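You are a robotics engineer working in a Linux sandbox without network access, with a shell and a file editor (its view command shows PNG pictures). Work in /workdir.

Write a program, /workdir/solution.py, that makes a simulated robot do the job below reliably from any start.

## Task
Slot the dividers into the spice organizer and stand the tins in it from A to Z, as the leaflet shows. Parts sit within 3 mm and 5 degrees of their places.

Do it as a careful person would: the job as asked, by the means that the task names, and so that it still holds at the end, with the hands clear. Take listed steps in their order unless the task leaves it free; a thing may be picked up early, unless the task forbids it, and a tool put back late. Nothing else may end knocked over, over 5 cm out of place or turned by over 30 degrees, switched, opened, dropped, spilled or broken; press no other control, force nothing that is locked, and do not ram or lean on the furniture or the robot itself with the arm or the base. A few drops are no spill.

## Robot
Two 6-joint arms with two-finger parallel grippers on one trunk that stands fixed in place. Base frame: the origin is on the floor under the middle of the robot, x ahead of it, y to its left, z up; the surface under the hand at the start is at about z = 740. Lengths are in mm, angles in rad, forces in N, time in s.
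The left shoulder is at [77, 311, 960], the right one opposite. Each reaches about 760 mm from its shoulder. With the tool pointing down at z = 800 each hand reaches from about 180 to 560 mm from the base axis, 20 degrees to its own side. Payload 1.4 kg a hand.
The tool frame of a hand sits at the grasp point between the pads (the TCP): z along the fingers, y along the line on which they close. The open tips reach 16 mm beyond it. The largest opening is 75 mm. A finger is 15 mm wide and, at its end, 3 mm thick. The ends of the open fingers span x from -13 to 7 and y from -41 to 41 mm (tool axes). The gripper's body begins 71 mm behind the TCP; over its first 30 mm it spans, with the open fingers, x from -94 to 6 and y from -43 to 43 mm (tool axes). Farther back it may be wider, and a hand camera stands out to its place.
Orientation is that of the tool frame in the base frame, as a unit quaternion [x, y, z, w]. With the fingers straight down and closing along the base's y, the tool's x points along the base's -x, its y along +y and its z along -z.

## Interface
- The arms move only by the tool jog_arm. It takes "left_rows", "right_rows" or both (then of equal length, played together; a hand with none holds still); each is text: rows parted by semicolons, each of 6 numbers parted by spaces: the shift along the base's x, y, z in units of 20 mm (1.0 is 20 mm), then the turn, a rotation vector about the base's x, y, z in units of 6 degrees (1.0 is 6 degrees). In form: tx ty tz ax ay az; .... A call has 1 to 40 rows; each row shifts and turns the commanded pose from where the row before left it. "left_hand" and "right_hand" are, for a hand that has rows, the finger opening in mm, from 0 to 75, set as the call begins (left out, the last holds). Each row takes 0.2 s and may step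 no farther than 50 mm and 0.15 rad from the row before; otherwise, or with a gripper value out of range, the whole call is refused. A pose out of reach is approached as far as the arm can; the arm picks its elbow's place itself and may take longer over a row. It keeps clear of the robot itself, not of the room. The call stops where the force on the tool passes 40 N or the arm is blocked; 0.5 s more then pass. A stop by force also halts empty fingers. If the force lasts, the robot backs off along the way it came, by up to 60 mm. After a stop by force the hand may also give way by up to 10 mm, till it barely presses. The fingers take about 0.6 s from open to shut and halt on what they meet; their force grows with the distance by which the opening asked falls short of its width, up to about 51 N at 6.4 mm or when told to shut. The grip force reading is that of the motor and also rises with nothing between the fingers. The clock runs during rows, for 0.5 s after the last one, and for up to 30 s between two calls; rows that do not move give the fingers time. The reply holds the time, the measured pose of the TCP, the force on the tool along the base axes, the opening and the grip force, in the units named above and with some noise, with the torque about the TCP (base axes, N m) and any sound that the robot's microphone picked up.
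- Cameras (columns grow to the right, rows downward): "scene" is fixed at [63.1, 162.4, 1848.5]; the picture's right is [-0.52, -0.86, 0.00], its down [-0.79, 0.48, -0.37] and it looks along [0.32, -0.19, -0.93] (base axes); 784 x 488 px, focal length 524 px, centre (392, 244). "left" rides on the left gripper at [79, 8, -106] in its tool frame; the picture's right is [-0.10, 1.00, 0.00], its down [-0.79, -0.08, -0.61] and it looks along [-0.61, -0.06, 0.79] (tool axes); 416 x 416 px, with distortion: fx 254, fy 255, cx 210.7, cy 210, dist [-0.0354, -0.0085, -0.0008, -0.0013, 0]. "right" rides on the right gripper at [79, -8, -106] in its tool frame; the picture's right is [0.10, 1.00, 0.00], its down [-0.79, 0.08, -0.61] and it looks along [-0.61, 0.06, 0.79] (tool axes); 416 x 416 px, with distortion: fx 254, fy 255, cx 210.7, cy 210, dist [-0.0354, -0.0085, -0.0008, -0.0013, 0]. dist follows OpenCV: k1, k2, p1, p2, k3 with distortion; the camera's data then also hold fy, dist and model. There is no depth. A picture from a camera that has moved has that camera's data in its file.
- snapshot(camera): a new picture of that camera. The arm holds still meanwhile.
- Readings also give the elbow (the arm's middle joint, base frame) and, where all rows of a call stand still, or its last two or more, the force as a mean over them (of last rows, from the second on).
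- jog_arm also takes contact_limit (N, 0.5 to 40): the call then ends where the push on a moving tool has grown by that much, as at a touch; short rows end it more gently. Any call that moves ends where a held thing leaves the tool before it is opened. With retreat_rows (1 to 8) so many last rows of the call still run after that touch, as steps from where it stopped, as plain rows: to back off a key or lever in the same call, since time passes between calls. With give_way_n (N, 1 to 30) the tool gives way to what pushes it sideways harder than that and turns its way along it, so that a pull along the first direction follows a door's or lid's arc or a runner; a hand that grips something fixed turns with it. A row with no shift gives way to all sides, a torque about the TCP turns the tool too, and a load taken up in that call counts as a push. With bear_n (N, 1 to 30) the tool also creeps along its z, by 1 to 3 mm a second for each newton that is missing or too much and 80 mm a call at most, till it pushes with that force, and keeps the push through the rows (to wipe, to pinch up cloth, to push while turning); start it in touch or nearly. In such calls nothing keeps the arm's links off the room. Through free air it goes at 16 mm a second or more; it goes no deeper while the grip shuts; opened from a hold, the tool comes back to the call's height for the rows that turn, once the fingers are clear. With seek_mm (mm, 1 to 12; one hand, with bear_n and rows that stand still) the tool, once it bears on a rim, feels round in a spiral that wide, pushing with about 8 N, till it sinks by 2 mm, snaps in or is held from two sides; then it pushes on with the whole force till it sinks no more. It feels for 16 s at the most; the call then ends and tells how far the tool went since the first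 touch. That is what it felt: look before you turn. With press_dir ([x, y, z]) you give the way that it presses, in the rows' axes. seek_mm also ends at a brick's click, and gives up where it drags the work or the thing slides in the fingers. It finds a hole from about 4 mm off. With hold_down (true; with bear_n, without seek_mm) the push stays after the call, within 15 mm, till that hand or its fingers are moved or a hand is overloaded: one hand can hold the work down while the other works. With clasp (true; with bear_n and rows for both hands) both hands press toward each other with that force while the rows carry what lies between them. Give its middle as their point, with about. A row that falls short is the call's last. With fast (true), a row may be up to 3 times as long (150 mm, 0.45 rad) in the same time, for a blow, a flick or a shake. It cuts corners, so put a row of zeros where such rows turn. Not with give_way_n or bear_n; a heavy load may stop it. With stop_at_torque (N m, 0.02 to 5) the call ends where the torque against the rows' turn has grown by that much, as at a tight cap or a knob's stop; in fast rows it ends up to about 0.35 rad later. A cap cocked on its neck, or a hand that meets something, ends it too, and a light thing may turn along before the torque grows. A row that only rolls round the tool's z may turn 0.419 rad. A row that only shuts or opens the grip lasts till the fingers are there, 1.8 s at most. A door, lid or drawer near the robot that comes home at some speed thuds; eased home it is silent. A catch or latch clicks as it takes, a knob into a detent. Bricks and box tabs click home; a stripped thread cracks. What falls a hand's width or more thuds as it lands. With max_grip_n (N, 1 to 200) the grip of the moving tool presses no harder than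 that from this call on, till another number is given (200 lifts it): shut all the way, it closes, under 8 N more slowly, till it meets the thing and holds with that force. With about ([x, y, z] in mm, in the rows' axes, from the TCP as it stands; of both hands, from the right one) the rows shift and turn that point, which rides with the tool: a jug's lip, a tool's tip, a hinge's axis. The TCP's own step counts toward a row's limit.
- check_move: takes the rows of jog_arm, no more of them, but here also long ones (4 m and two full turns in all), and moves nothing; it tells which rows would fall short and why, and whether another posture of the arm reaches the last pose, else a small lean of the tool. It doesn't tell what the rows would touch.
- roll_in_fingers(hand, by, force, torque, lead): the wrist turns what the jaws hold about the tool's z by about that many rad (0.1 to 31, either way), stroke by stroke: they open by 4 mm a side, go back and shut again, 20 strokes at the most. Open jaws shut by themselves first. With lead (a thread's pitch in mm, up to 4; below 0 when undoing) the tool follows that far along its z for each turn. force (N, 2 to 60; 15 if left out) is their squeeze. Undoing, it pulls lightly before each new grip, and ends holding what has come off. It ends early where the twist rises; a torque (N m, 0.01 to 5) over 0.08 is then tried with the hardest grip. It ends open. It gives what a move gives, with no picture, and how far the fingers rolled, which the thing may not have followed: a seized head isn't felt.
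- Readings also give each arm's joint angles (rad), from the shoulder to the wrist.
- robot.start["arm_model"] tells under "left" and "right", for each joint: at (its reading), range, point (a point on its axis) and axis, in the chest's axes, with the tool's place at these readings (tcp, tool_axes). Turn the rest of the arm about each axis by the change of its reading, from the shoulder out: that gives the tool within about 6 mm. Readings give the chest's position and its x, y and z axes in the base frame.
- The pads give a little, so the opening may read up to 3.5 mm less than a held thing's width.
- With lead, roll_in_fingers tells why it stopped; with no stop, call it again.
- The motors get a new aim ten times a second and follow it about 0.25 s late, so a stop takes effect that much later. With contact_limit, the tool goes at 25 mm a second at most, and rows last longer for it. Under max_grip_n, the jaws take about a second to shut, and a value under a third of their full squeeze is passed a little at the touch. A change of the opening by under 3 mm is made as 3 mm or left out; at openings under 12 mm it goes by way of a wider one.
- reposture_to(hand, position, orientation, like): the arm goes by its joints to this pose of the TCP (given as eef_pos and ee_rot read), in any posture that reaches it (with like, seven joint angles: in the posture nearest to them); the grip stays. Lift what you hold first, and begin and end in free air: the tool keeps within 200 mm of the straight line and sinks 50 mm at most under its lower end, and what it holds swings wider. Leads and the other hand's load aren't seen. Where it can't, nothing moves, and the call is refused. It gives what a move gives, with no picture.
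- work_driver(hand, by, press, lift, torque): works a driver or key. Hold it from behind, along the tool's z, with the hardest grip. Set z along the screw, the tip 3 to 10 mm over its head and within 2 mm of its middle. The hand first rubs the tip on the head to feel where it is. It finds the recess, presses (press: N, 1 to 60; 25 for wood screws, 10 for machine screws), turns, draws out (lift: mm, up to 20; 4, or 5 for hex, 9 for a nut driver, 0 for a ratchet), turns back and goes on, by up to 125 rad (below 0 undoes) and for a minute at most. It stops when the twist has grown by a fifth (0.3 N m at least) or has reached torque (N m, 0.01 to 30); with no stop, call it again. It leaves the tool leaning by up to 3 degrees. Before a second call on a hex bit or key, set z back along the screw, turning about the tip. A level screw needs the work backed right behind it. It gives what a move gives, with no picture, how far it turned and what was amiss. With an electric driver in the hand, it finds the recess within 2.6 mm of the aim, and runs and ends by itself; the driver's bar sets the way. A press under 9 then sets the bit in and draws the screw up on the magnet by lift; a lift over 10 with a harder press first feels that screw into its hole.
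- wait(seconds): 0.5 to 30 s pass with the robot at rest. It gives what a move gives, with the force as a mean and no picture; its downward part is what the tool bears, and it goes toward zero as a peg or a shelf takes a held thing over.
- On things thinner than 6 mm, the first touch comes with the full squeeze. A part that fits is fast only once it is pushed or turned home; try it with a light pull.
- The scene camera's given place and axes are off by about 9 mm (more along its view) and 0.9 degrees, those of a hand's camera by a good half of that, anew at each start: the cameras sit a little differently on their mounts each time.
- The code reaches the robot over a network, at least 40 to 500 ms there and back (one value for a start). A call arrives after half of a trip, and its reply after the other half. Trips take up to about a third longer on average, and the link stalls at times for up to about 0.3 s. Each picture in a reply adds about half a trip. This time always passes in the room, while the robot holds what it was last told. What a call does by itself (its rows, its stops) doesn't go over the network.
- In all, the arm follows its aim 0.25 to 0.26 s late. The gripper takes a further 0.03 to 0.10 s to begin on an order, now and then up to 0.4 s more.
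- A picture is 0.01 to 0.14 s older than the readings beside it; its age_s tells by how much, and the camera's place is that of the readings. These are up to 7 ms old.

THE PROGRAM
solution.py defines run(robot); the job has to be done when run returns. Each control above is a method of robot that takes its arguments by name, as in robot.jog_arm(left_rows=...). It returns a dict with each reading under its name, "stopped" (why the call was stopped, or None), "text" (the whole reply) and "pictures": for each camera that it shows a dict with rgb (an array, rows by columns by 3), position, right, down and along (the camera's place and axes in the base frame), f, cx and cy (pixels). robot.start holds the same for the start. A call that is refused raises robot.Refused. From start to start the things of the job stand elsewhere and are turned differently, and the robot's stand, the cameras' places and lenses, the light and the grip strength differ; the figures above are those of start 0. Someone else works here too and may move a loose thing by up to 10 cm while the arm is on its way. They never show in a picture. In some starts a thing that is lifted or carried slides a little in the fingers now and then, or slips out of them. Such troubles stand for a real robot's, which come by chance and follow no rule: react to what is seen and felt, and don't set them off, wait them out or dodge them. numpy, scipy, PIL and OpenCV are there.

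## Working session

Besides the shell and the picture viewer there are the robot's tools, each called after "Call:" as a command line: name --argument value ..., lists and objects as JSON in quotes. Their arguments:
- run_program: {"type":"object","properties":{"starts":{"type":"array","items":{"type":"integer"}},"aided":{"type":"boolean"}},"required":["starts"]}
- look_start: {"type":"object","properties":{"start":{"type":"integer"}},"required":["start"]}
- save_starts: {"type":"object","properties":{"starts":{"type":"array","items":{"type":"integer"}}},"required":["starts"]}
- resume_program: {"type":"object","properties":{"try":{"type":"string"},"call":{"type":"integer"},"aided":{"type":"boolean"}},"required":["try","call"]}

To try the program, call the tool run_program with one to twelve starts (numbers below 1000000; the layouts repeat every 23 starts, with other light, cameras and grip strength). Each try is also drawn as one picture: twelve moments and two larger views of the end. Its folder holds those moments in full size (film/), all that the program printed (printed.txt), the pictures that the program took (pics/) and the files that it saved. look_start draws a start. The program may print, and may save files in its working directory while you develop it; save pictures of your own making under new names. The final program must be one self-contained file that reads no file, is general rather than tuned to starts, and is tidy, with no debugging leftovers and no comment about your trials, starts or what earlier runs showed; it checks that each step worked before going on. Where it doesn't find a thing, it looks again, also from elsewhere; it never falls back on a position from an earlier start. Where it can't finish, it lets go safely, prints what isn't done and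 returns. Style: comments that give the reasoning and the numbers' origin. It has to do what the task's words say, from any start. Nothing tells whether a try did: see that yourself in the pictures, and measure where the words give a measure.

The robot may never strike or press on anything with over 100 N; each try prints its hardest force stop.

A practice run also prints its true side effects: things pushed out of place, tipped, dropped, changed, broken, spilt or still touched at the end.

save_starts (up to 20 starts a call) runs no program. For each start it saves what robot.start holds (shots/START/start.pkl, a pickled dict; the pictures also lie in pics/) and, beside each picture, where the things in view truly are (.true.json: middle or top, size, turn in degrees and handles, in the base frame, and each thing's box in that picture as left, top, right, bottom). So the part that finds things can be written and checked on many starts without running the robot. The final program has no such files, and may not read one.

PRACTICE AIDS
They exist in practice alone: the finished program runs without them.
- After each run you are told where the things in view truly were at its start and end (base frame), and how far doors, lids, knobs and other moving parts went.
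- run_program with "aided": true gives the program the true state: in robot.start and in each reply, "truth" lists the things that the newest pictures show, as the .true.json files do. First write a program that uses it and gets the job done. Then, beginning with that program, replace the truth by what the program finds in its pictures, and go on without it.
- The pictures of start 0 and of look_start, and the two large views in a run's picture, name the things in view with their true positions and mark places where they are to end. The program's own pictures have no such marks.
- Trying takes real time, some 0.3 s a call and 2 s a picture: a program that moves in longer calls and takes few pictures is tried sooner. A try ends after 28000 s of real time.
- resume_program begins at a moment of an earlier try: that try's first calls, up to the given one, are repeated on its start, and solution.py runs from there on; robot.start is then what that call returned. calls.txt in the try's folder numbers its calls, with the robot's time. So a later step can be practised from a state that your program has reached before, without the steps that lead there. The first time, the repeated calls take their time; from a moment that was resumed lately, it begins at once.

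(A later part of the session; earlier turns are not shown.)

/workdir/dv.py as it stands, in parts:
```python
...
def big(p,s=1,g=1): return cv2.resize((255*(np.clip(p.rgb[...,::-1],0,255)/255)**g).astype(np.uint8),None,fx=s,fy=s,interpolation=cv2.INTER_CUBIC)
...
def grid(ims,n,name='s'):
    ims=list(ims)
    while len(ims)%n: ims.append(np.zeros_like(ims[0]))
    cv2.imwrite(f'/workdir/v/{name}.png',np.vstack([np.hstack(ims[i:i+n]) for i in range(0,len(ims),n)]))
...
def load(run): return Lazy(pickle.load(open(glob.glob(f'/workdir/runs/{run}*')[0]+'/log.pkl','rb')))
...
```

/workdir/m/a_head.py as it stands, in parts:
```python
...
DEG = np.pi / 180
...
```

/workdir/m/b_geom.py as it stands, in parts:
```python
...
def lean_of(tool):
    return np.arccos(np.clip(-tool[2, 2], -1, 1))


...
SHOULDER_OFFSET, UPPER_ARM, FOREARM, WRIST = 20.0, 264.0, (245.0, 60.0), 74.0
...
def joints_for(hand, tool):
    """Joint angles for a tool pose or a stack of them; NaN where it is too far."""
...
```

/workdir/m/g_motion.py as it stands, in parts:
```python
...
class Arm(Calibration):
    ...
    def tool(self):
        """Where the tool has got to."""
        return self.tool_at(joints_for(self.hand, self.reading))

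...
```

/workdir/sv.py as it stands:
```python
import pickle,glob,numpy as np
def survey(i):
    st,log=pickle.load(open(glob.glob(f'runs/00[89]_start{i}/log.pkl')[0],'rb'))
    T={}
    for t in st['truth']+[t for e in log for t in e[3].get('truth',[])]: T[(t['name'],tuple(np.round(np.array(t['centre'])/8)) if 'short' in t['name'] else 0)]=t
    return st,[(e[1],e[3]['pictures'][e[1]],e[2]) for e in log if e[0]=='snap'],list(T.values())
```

```bash
cd /workdir; python ev.py 040; grep -n "CHECKPOINT.*pepper" -A32 runs/040_start4/log.txt | head -60 | cut -c1-250
```

```text
040_start14 an 0.1,-0.0(0.7,0.0) ba -0.9,0.8(-0.9,0.5) ch -0.9,0.6(-0.3,0.3) di 0.1,-1.6(0.3,-1.1) fe -0.9,-0.8(0.1,-0.6) gi -1.9,-1.0(-1.6,-1.3) ma -0.1,-0.0(0.0,0.2) nu -1.1,-0.2(-1.3,-0.3) or -0.1,-1.4(0.4,-0.8) pe -0.1,-0.6(-0.4,-0.2) su nan,nan(-0.0,0.6)!! tu nan,nan(-0.3,-1.1)!!
040_start18 an 0.9,-0.5(1.3,-0.4) ba 0.6,0.8(0.8,0.6) ch -0.3,-0.5(-0.4,0.1) di 2.6,-0.6(1.7,0.1) fe 1.5,0.2(1.2,0.7) gi 0.3,1.1(0.5,1.0) ma -1.3,-0.1(-0.6,1.1) nu 0.3,0.1(0.2,0.9) or 0.5,0.6(0.3,1.5) pe nan,nan(0.9,1.8)!! su nan,nan(-0.3,0.6)!! tu nan,nan(1.2,1.5)!!
/040_start3 an 1.1,-0.2(0.4,0.6) ba 0.7,-0.7(0.6,-0.3) ch -0.7,-1.3(-0.1,-0.7) di 0.6,0.5(1.1,0.1) fe 0.2,-0.0(0.4,-0.2) gi 0.6,0.6(1.0,-0.3) ma 1.7,-0.6(1.4,0.1) nu -0.8,-0.4(-0.8,-0.2) or -0.1,-1.7(-0.6,-1.2) pe nan,nan(-1.3,0.2)!! su nan,nan(0.1,1.2)!! tu nan,nan(0.1,-0.5)!!
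/040_start4 an 1.8,0.1(0.7,0.3) ba 0.7,-1.3(-0.3,0.1) ch -0.0,1.5(0.5,0.9) di -0.9,-0.9(0.6,0.7) fe -1.0,-2.1(0.6,0.1) gi -0.5,-1.1(-0.2,-0.7) ma -0.4,-0.0(0.1,-0.4) nu -0.5,-1.2(-0.9,-0.7) or 1.1,-0.1(0.6,0.1) pe nan,nan!! su nan,nan!! tu nan,nan!!
/040_start5 an 1.9,0.1(1.0,0.4) ba 1.5,-0.2(0.3,-0.1) ch -1.0,0.3(-1.3,0.6) di 1.5,1.2(1.0,1.2) fe -0.4,0.9(-1.5,0.6) gi 0.6,0.5(-1.4,0.6) ma 2.3,-0.2(1.1,0.6) nu -1.0,-0.3(-1.6,-0.3) or 2.0,-1.6(1.3,-1.2) pe -91.8,249.2(0.5,-0.8)!! su nan,nan(-1.1,0.7)!! tu nan,nan(-0.6,-0.5)!!
/040_start6 an -105.1,104.3!! ba 63.1,142.6!! ch 105.9,106.2!! di -332.4,-10.5!! fe 90.9,81.9!! gi -626.5,-41.9!! ma -80.7,-41.8!! nu 621.5,27.7!! or -344.9,-90.3!! pe -517.8,256.1!! su nan,nan!! tu nan,nan!!
878:CHECKPOINT 728 pepper tin pic 256 t 1296
879-PLAN pepper tin left lean 50 x 0.0 cost 4.5 True [737.23 372.38]
880-  SEEN pepper tin [750.9  370.8  733.06] vote 0.48 other 0.01 14
881-  SEEN turmeric tin [627.13 409.57 741.84] vote 0.19 other 0.0 9
882-   sight 257 0.36 33 [-6.95 -1.78 -1.26]
883-!! stop 734 stopped in row 2 (left hand): the force on the tool passed its limit at 40 N (the readings are from after the stop); the commanded pose is now the mea
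884-   sight 258 0.37 44 [-1.34  1.36 -2.62]
885-  at grasp [ 9.   -1.93 20.53 -0.34 -1.79 -0.02]
886-!! stop 737 stopped in row 5 (left hand): the force on the tool passed its limit at 40 N (the readings are from after the stop); the commanded pose is now the mea
887-!! at call 737 z [737.74 370.92 806.  ] the left arm cannot reach | stopped in row 5 (left hand): the force on the tool passed its limit at 40 N (the readings are from after the stop); the commanded pose is now the measured one | []
888-TROUBLE the left arm cannot reach
889-!! at call 737 z [737.74 370.92 806.  ] the left arm cannot reach | stopped in row 5 (left hand): the force on the tool passed its limit at 40 N (the readings are from after the stop); the commanded pose is now the measured one | []
890-TROUBLE the left arm cannot reach
891-!! at call 737 z [737.74 370.92 806.  ] the left arm cannot reach | stopped in row 5 (left hand): the force on the tool passed its limit at 40 N (the readings are from after the stop); the commanded pose is now the measured one | []
892-TROUBLE the left arm cannot reach
893-!! at call 737 z [737.74 370.92 806.  ] the left arm cannot reach | stopped in row 5 (left hand): the force on the tool passed its limit at 40 N (the readings are from after the stop); the commanded pose is now the measured one | []
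894-TROUBLE the left arm cannot reach
895-!! at call 737 z [737.74 370.92 806.  ] the left arm cannot reach | stopped in row 5 (left hand): the force on the tool passed its limit at 40 N (the readings are from after the stop); the commanded pose is now the measured one | []
896-TROUBLE the left arm cannot reach
897-!! at call 737 z [737.74 370.92 806.  ] the left arm cannot reach | stopped in row 5 (left hand): the force on the tool passed its limit at 40 N (the readings are from after the stop); the commanded pose is now the measured one | []
898-TROUBLE the left arm cannot reach
899-!! at call 737 z [737.74 370.92 806.  ] the left arm cannot reach | stopped in row 5 (left hand): the force on the tool passed its limit at 40 N (the readings are from after the stop); the commanded pose is now the measured one | []
900-TROUBLE the left arm cannot reach
901-!! at call 737 z [737.74 370.92 806.  ] the left arm cannot reach | stopped in row 5 (left hand): the force on the tool passed its limit at 40 N (the readings are from after the stop); the commanded pose is now the measured one | []
902-TROUBLE the left arm cannot reach
903-!! at call 737 z [737.74 370.92 806.  ] the left arm cannot reach | stopped in row 5 (left hand): the force on the tool passed its limit at 40 N (the readings are from after the stop); the commanded pose is now the measured one | []
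904-TROUBLE the left arm cannot reach
905-!! at call 737 z [737.74 370.92 806.  ] the left arm cannot reach | stopped in row 5 (left hand): the force on the tool passed its limit at 40 N (the readings are from after the stop); the commanded pose is now the measured one | []
906-TROUBLE the left arm cannot reach
907-!! at call 737 z [737.74 370.92 806.  ] the left arm cannot reach | stopped in row 5 (left hand): the force on the tool passed its limit at 40 N (the readings are from after the stop); the commanded pose is now the measured one | []
908-TROUBLE the left arm cannot reach
909-!! at call 737 z [737.74 370.92 806.  ] the left arm cannot reach | stopped in row 5 (left hand): the force on the tool passed its limit at 40 N (the readings are from after the stop); the commanded pose is now the measured one | []
910-TROUBLE the left arm cannot reach
--
966:CHECKPOINT 738 pepper tin pic 259 t 1316
967-PLAN pepper tin left lean 50 x 0.0 cost 4.3 True [758.81 373.36]
968-TROUBLE there is no free way for the left arm
969-!! at call 738 z [737.74 370.92 806.  ] the left arm cannot reach | stopped in row 5 (left hand): the force on the tool passed its limit at 40 N (the readings are from after the stop); the commanded pose is now the measured one | []
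970-TROUBLE the left arm cannot reach
971-!! at call 738 z [737.74 370.92 806.  ] the left arm cannot reach | stopped in row 5 (left hand): the force on the tool passed its limit at 40 N (the readings are from after the stop); the commanded pose is now the measured one | []
972-TROUBLE the left arm cannot reach
973-!! at call 738 z [737.74 370.92 806.  ] the left arm cannot reach | stopped in row 5 (left hand): the force on the tool passed its limit at 40 N (the readings are from after the stop); the commanded pose is now the measured one | []
974-TROUBLE the left arm cannot reach
975-!! at call 738 z [737.74 370.92 806.  ] the left arm cannot reach | stopped in row 5 (left hand): the force on the tool passed its limit at 40 N (the readings are from after the stop); the commanded pose is now the measured one | []
976-TROUBLE the left arm cannot reach
977-!! at call 738 z [737.74 370.92 806.  ] the left arm cannot reach | stopped in row 5 (left hand): the force on the tool passed its limit at 40 N (the readings are from after the stop); the commanded pose is now the measured one | []
978-TROUBLE the left arm cannot reach
979-!! at call 738 z [737.74 370.92 806.  ] the left arm cannot reach | stopped in row 5 (left hand): the force on the tool passed its limit at 40 N (the readings are from after the stop); the commanded pose is now the measured one | []
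980-TROUBLE the left arm cannot reach
981-!! at call 738 z [737.74 370.92 806.  ] the left arm cannot reach | stopped in row 5 (left hand): the force on the tool passed its limit at 40 N (the readings are from after the stop); the commanded pose is now the measured one | []
982-TROUBLE the left arm cannot reach
983-!! at call 738 z [737.74 370.92 806.  ] the left arm cannot reach | stopped in row 5 (left hand): the force on the tool passed its limit at 40 N (the readings are from after the stop); the commanded pose is now the measured one | []
984-TROUBLE the left arm cannot reach
985-!! at call 738 z [737.74 370.92 806.  ] the left arm cannot reach | stopped in row 5 (left hand): the force on the tool passed its limit at 40 N (the readings are from after the stop); the commanded pose is now the measured one | []
986-TROUBLE the left arm cannot reach
987-!! at call 738 z [737.74 370.92 806.  ] the left arm cannot reach | stopped in row 5 (left hand): the force on the tool passed its limit at 40 N (the readings are from after the stop); the commanded pose is now the measured one | []
988-TROUBLE the left arm cannot reach
989-!! at call 738 z [737.74 370.92 806.  ] the left arm cannot reach | stopped in row 5 (left hand): the force on the tool passed its limit at 40 N (the readings are from after the stop); the commanded pose is now the measured one | []
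990-TROUBLE the left arm cannot reach
991-TROUBLE GIVEN UP pepper tin
```

View /workdir/runs/040_start4/film.png

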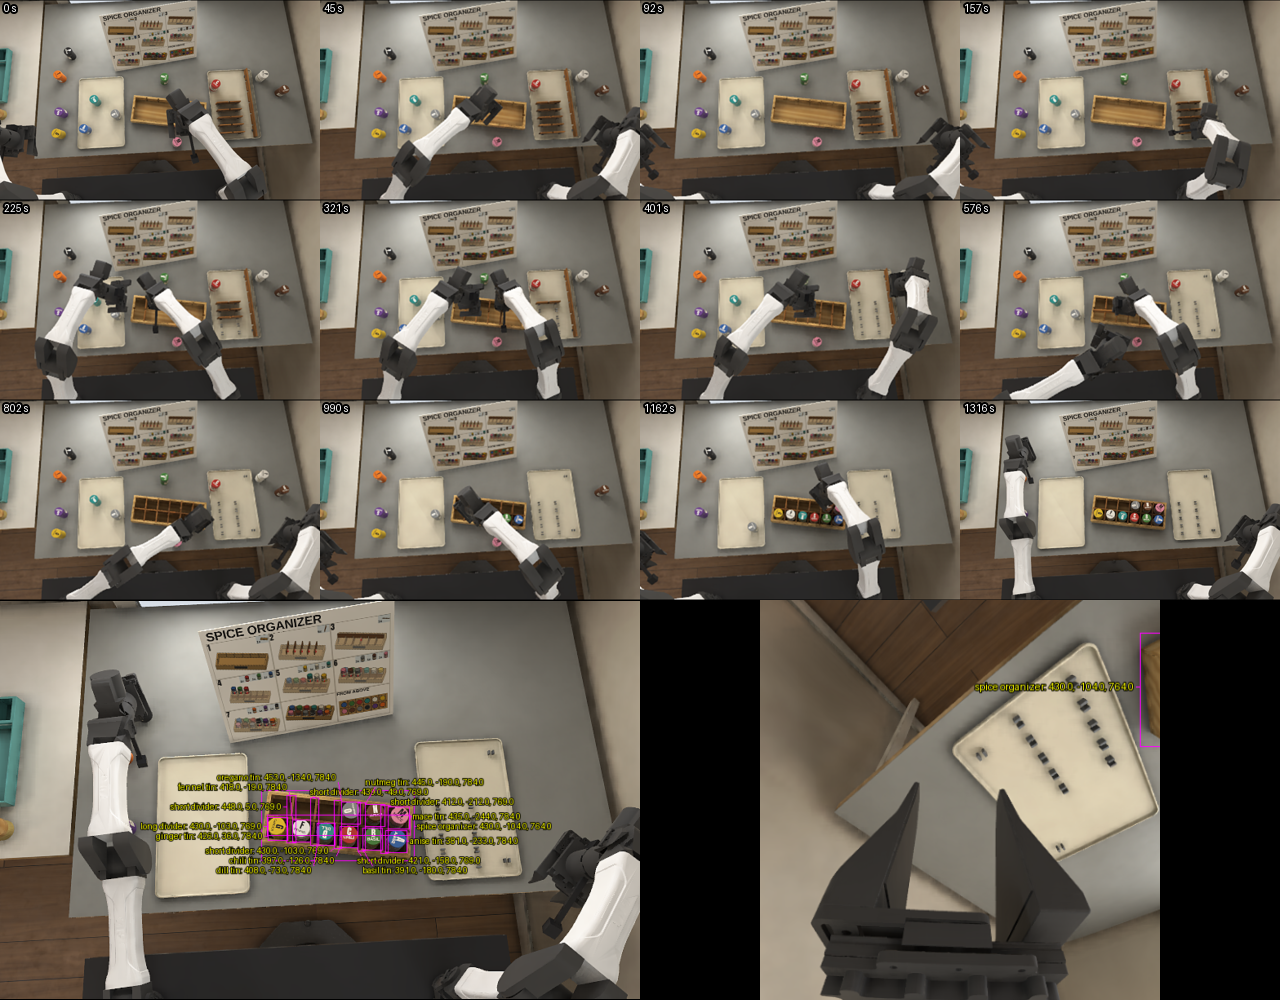

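```bash
cd /workdir && grep -E "^#(72[89]|73[0-9]) " runs/040_start4/moves.txt | cut -c1-330; cat t62.py; python - <<'EOF'
from dv import *
L=load('040_start4')
for k in (256,257,258):
    p=L[k];print(k,p.tag,p.tool[:3,3],lean_of(p.tool)/DEG,p.joints,[(t['name'],t['centre']) for t in p.truth if 'pepper' in t['name'] or 'turm' in t['name']])
print(L[258].arm.values[:6]/DEG,L[258].arm.values[6:10]/DEG,L[258].arm.values[10:17])
grid([big(L[k],1.5,.7) for k in (256,257,258)],3)
EOF
grep -E "CAL|cal " runs/040_start4/log.txt
```

```text
#729 1302 l travel 24  lag [-0.6  0.4  0.6] 0.1 F [-6.5  0.1 -0.3] w 55.6  
#731 1304 l travel 4  lag [-0.5 -0.5  1.7] 0.2 F [-5.9 -0.1  0.7] w 55.6  
#733 1306 l take 3  lag [ -2.9  -1.6 -11.2] 1.2 F [-4.5  0.  -4. ] w 55.6  
#734 1307 l take 4  lag [-5.4 -1.3 17.3] 1.8 F [ 8.7  0.6 -1.5] w 55.6 stopped in row 2 (left hand): the force on the tool passed its limit at 40 N (the readings are from after the stop); the commanded pose is now the measured one stops so far: 1, the hardest at 40 N | stopped in row 2 (left hand): the force on the tool passed i
#736 1309 l take 0  lag [0.3 0.1 0.6] 0.3 F [-5.1 -0.2  0.1] w 38.2  stops so far: 1, the hardest at 40 N
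#737 1310 l take 5 T lag [ -7.   -0.5 -17.9] 2.3 F [ 9.6  1.2 -2. ] w 38.2 stopped in row 5 (left hand): the force on the tool passed its limit at 40 N (the readings are from after the stop); the commanded pose is now the measured one stops so far: 2, the hardest at 40 N | stopped in row 5 (left hand): the force on the tool pass
#738 1316 r travel 21  lag [ 0.6 -0.6  0.9] 0.1 F [ 0.5  0.  -1. ] w 48.7  stops so far: 2, the hardest at 40 N
from dv import *
P=load(sys.argv[1]);ims=[]
for k in eval(sys.argv[2]):
    p=P[k];t=[t for T in [p.truth or []] for t in T if sys.argv[3] in t['name']]
    q=p.e['parts'][6+list(SPICES).index(sys.argv[3])][0]
    c=p.pixels_of(apply(q,(0,0,40)));x0,y0=np.clip(np.rint(c).astype(int)-70,0,416-140)
    im=big(p,3,.8);show(im,p,inverse(p.camera)@q,TIN_SHAPE,3,r=14);im2=big(p,3,.8)
    a=np.vstack([i[y0*3:y0*3+420,x0*3:x0*3+420] for i in (im2,im)]);txt(a,f'{k} {p.tag} d{np.linalg.norm(p.camera[:3,3]-q[:3,3]):.0f} l{lean_of(p.tool)/DEG:.0f}');ims.append(a)
grid(ims,len(ims))
256 take<advance [686.87 355.48 871.67] 37.46665713765843 [ 0.07  1.09 -0.91 -0.93  0.1   0.15] []
257 take<advance [744.18 368.47 855.07] 50.07085289711048 [ 0.08  1.22 -0.99 -1.21  0.13  0.12] []
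258 take<advance [745.37 371.43 808.3 ] 48.27265880318003 [ 0.08  1.32 -1.04 -1.24  0.13  0.12] []
[ 0.09 -0.11 -0.31  5.33  0.63 -0.03] [ 0.08 -0.02  0.5   0.48] [-3.14 -3.89 13.33 -0.   -0.01  0.   -3.69]
  cal 0 [0.57 0.44 0.53 0.42 0.37] 8 [ 0.09 -0.11 -0.32  5.34  0.63 -0.03]
  cal 1 [0.57 0.44 0.53 0.42 0.37] 8 [ 0.09 -0.11 -0.31  5.33  0.63 -0.02]
  cal 2 [0.57 0.44 0.53 0.42 0.37] 8 [ 0.09 -0.11 -0.31  5.33  0.63 -0.03]
  cal 3 [0.57 0.44 0.53 0.42 0.37] 8 [ 0.09 -0.11 -0.32  5.33  0.63 -0.03]
  cal 4 [0.57 0.44 0.53 0.42 0.37] 8 [ 0.09 -0.11 -0.32  5.34  0.63 -0.03]
CAL left [0.47 0.59 0.48 0.56 0.44 0.42 0.45 0.47] [ 0.09 -0.11 -0.31  5.33  0.63 -0.03] -3.7
  cal 0 [0.42 0.42 0.46 0.54 0.55] 9 [ 0.   -1.13  0.39 -1.24 -0.34  2.87]
  cal 1 [0.43 0.42 0.47 0.54 0.55] 9 [ 0.   -1.14  0.39 -1.24 -0.34  2.87]
  cal 2 [0.43 0.42 0.47 0.54 0.55] 9 [ 0.   -1.14  0.4  -1.24 -0.34  2.87]
  cal 3 [0.43 0.42 0.47 0.54 0.55] 9 [ 0.   -1.13  0.4  -1.24 -0.34  2.87]
  cal 4 [0.43 0.42 0.47 0.54 0.55] 9 [ 0.   -1.14  0.4  -1.24 -0.34  2.87]
CAL right [0.56 0.44 0.44 0.48 0.54 0.43 0.38 0.49 0.54] [ 0.   -1.13  0.4  -1.24 -0.34  2.87] 1.2
```

View /workdir/v/s.png

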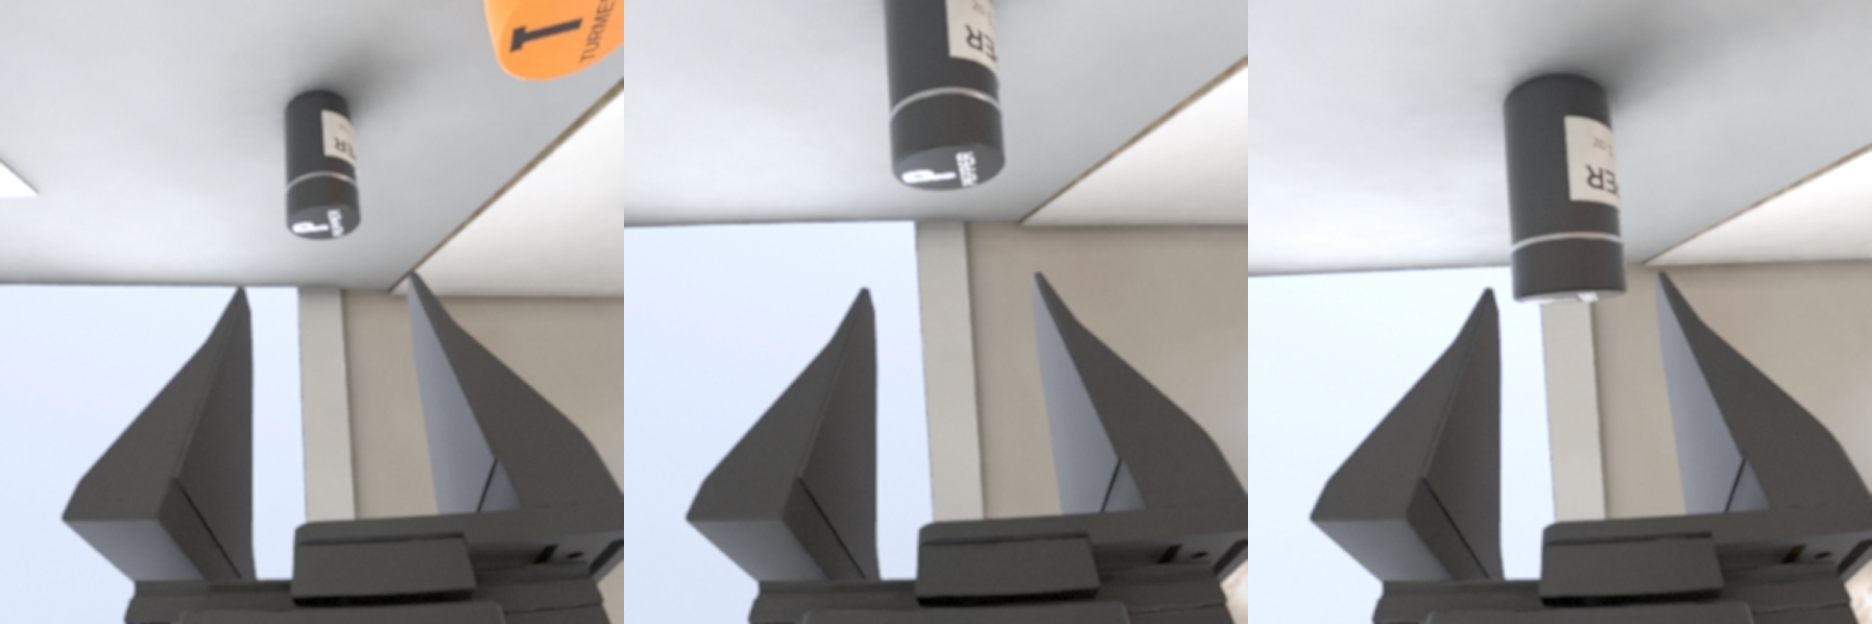

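```bash
cd /workdir && grep -n "CHECKPOINT.*fennel" -A16 runs/040_start14/log.txt | cut -c1-200; python - <<'EOF'
from dv import *
rows=[]
for r in glob.glob('runs/040*'):
    C=pickle.load(open(r+'/calls.pkl','rb'))
    for hand,want,reading,F,M,touching,rest in C:
        j=joints_for(hand,reading);b=j[2]+np.arctan2(*FOREARM)
        if not touching: rows.append((b,np.linalg.norm(F),np.linalg.norm((reading-want)[:3,3])))
rows=np.array(rows)
for lo,hi in [(0,.15),(.15,.25),(.25,.35),(.35,.5),(.5,.7),(.7,1),(1,3)]:
    m=(rows[:,0]>=lo)&(rows[:,0]<hi)
    if m.any(): print(lo,hi,m.sum(),rows[m,1].mean().round(1),rows[m,1].max().round(1),'lag',np.median(rows[m,2]).round(1),rows[m,2].max().round(1))
print(np.isnan(rows[:,0]).sum())
EOF
grep -n "CHECKPOINT.*long" -A22 runs/040_start6/log.txt | head -40| cut -c1-200
```

```text
476:CHECKPOINT 374 fennel tin pic 146 t 674
477-PLAN fennel tin right lean 69 x 0.0 cost 7.6 True [ 801.25 -311.54]
478-  SEEN fennel tin [ 804.01 -313.79  737.63] vote 0.78 other 0.06 4
479-   sight 147 0.65 27 [-1.18 -0.6  -0.04]
480-   sight 148 0.42 42 [-1.62 -1.35  0.58]
481-  at grasp [ 2.32  1.78 -1.63  0.04 -0.31  0.14]
482-  held 149 0.49 39 [ 2.38 -0.07 -1.07 -0.17  0.87  0.  ]
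483-   fit BoxShape 149 0.43 149 [ 1.65  1.02  0.42 -0.28 -0.17 -0.14]
484-  entry [0.77 0.   0.39]
485-  down [ 0.49 -0.59  0.13]
486-PLAN fennel tin right lean 20 x 0.0 cost 3.9 True [ 528.68 -102.93]
487-   fit BoxShape 150 0.59 380 [-1.53 -0.96 -0.3  -0.52 -0.08  0.22]
488-   inbox 150 0.63 54
489-RESULT fennel tin 0 [ 0.07 -0.61]
490-CHECKPOINT 395 ginger tin pic 151 t 716
491-PLAN ginger tin right lean 20 x 0.0 cost 2.1 True [347.69 110.32]
492-  SEEN ginger tin [347.12 111.44 742.24] vote 0.68 other 0.01 1
0 0.15 3 3.9 5.3 lag 5.6 9.6
0.15 0.25 9 4.4 7.4 lag 1.8 6.7
0.25 0.35 15 4.3 11.3 lag 1.4 18.2
0.35 0.5 56 3.5 10.2 lag 1.8 5.6
0.5 0.7 133 2.7 8.8 lag 1.8 6.0
0.7 1 435 2.4 8.9 lag 1.4 5.3
1 3 1381 1.8 8.2 lag 1.3 5.1
0
267:CHECKPOINT 204 long divider pic 86 t 407
268-PLAN long divider right lean 10 x -22.0 cost 3.8 True [ 366.94 -500.59]
269-   fit DividerShape 86 0.56 138 [ 1.38 -1.25 -0.54  0.27 -0.02 -0.33]
270-   filled 0.99
271-   fit DividerShape 87 0.59 120 [-1.34 -0.98  0.91  0.26 -0.05  0.04]
272-   filled 0.9075250171479725
273-  at grasp [ 1.28  0.56 -0.81 -0.16  0.02  0.01]
274-watch -20 0 45 340
275-watch -20 0 45 360
276-watch -30 0 45 360
277-TROUBLE the other hand cannot get a view of the divider
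278-PLAN long divider right lean 10 x -22.0 cost 8.3 True [ 366.88 -498.37]
279-watch -20 0 45 340
280-watch -20 0 45 360
281-watch -30 0 45 360
282-TROUBLE the other hand cannot get a view of the divider
283-PLAN long divider right lean 10 x -22.0 cost 13.3 True [ 366.88 -498.37]
284-watch -20 0 45 340
285-watch -20 0 45 360
286-watch -30 0 45 360
287-TROUBLE the other hand cannot get a view of the divider
288-PLAN long divider right lean 10 x -22.0 cost 18.3 True [ 366.88 -498.37]
289-watch -20 0 45 340
--
335:CHECKPOINT 247 long divider pic 88 t 518
336-PLAN long divider right lean 10 x -22.0 cost 63.3 True [ 366.88 -498.37]
337-watch -20 0 45 340
338-watch -20 0 45 360
339-watch -30 0 45 360
340-TROUBLE the other hand cannot get a view of the divider
341-PLAN long divider right lean 10 x -22.0 cost 68.3 True [ 366.88 -498.37]
342-watch -20 0 45 340
343-watch -20 0 45 360
344-watch -30 0 45 360
345-TROUBLE the other hand cannot get a view of the divider
346-PLAN long divider right lean 10 x -22.0 cost 73.3 True [ 366.88 -498.37]
347-watch -20 0 45 340
348-watch -20 0 45 360
349-watch -30 0 45 360
350-TROUBLE the other hand cannot get a view of the divider
```

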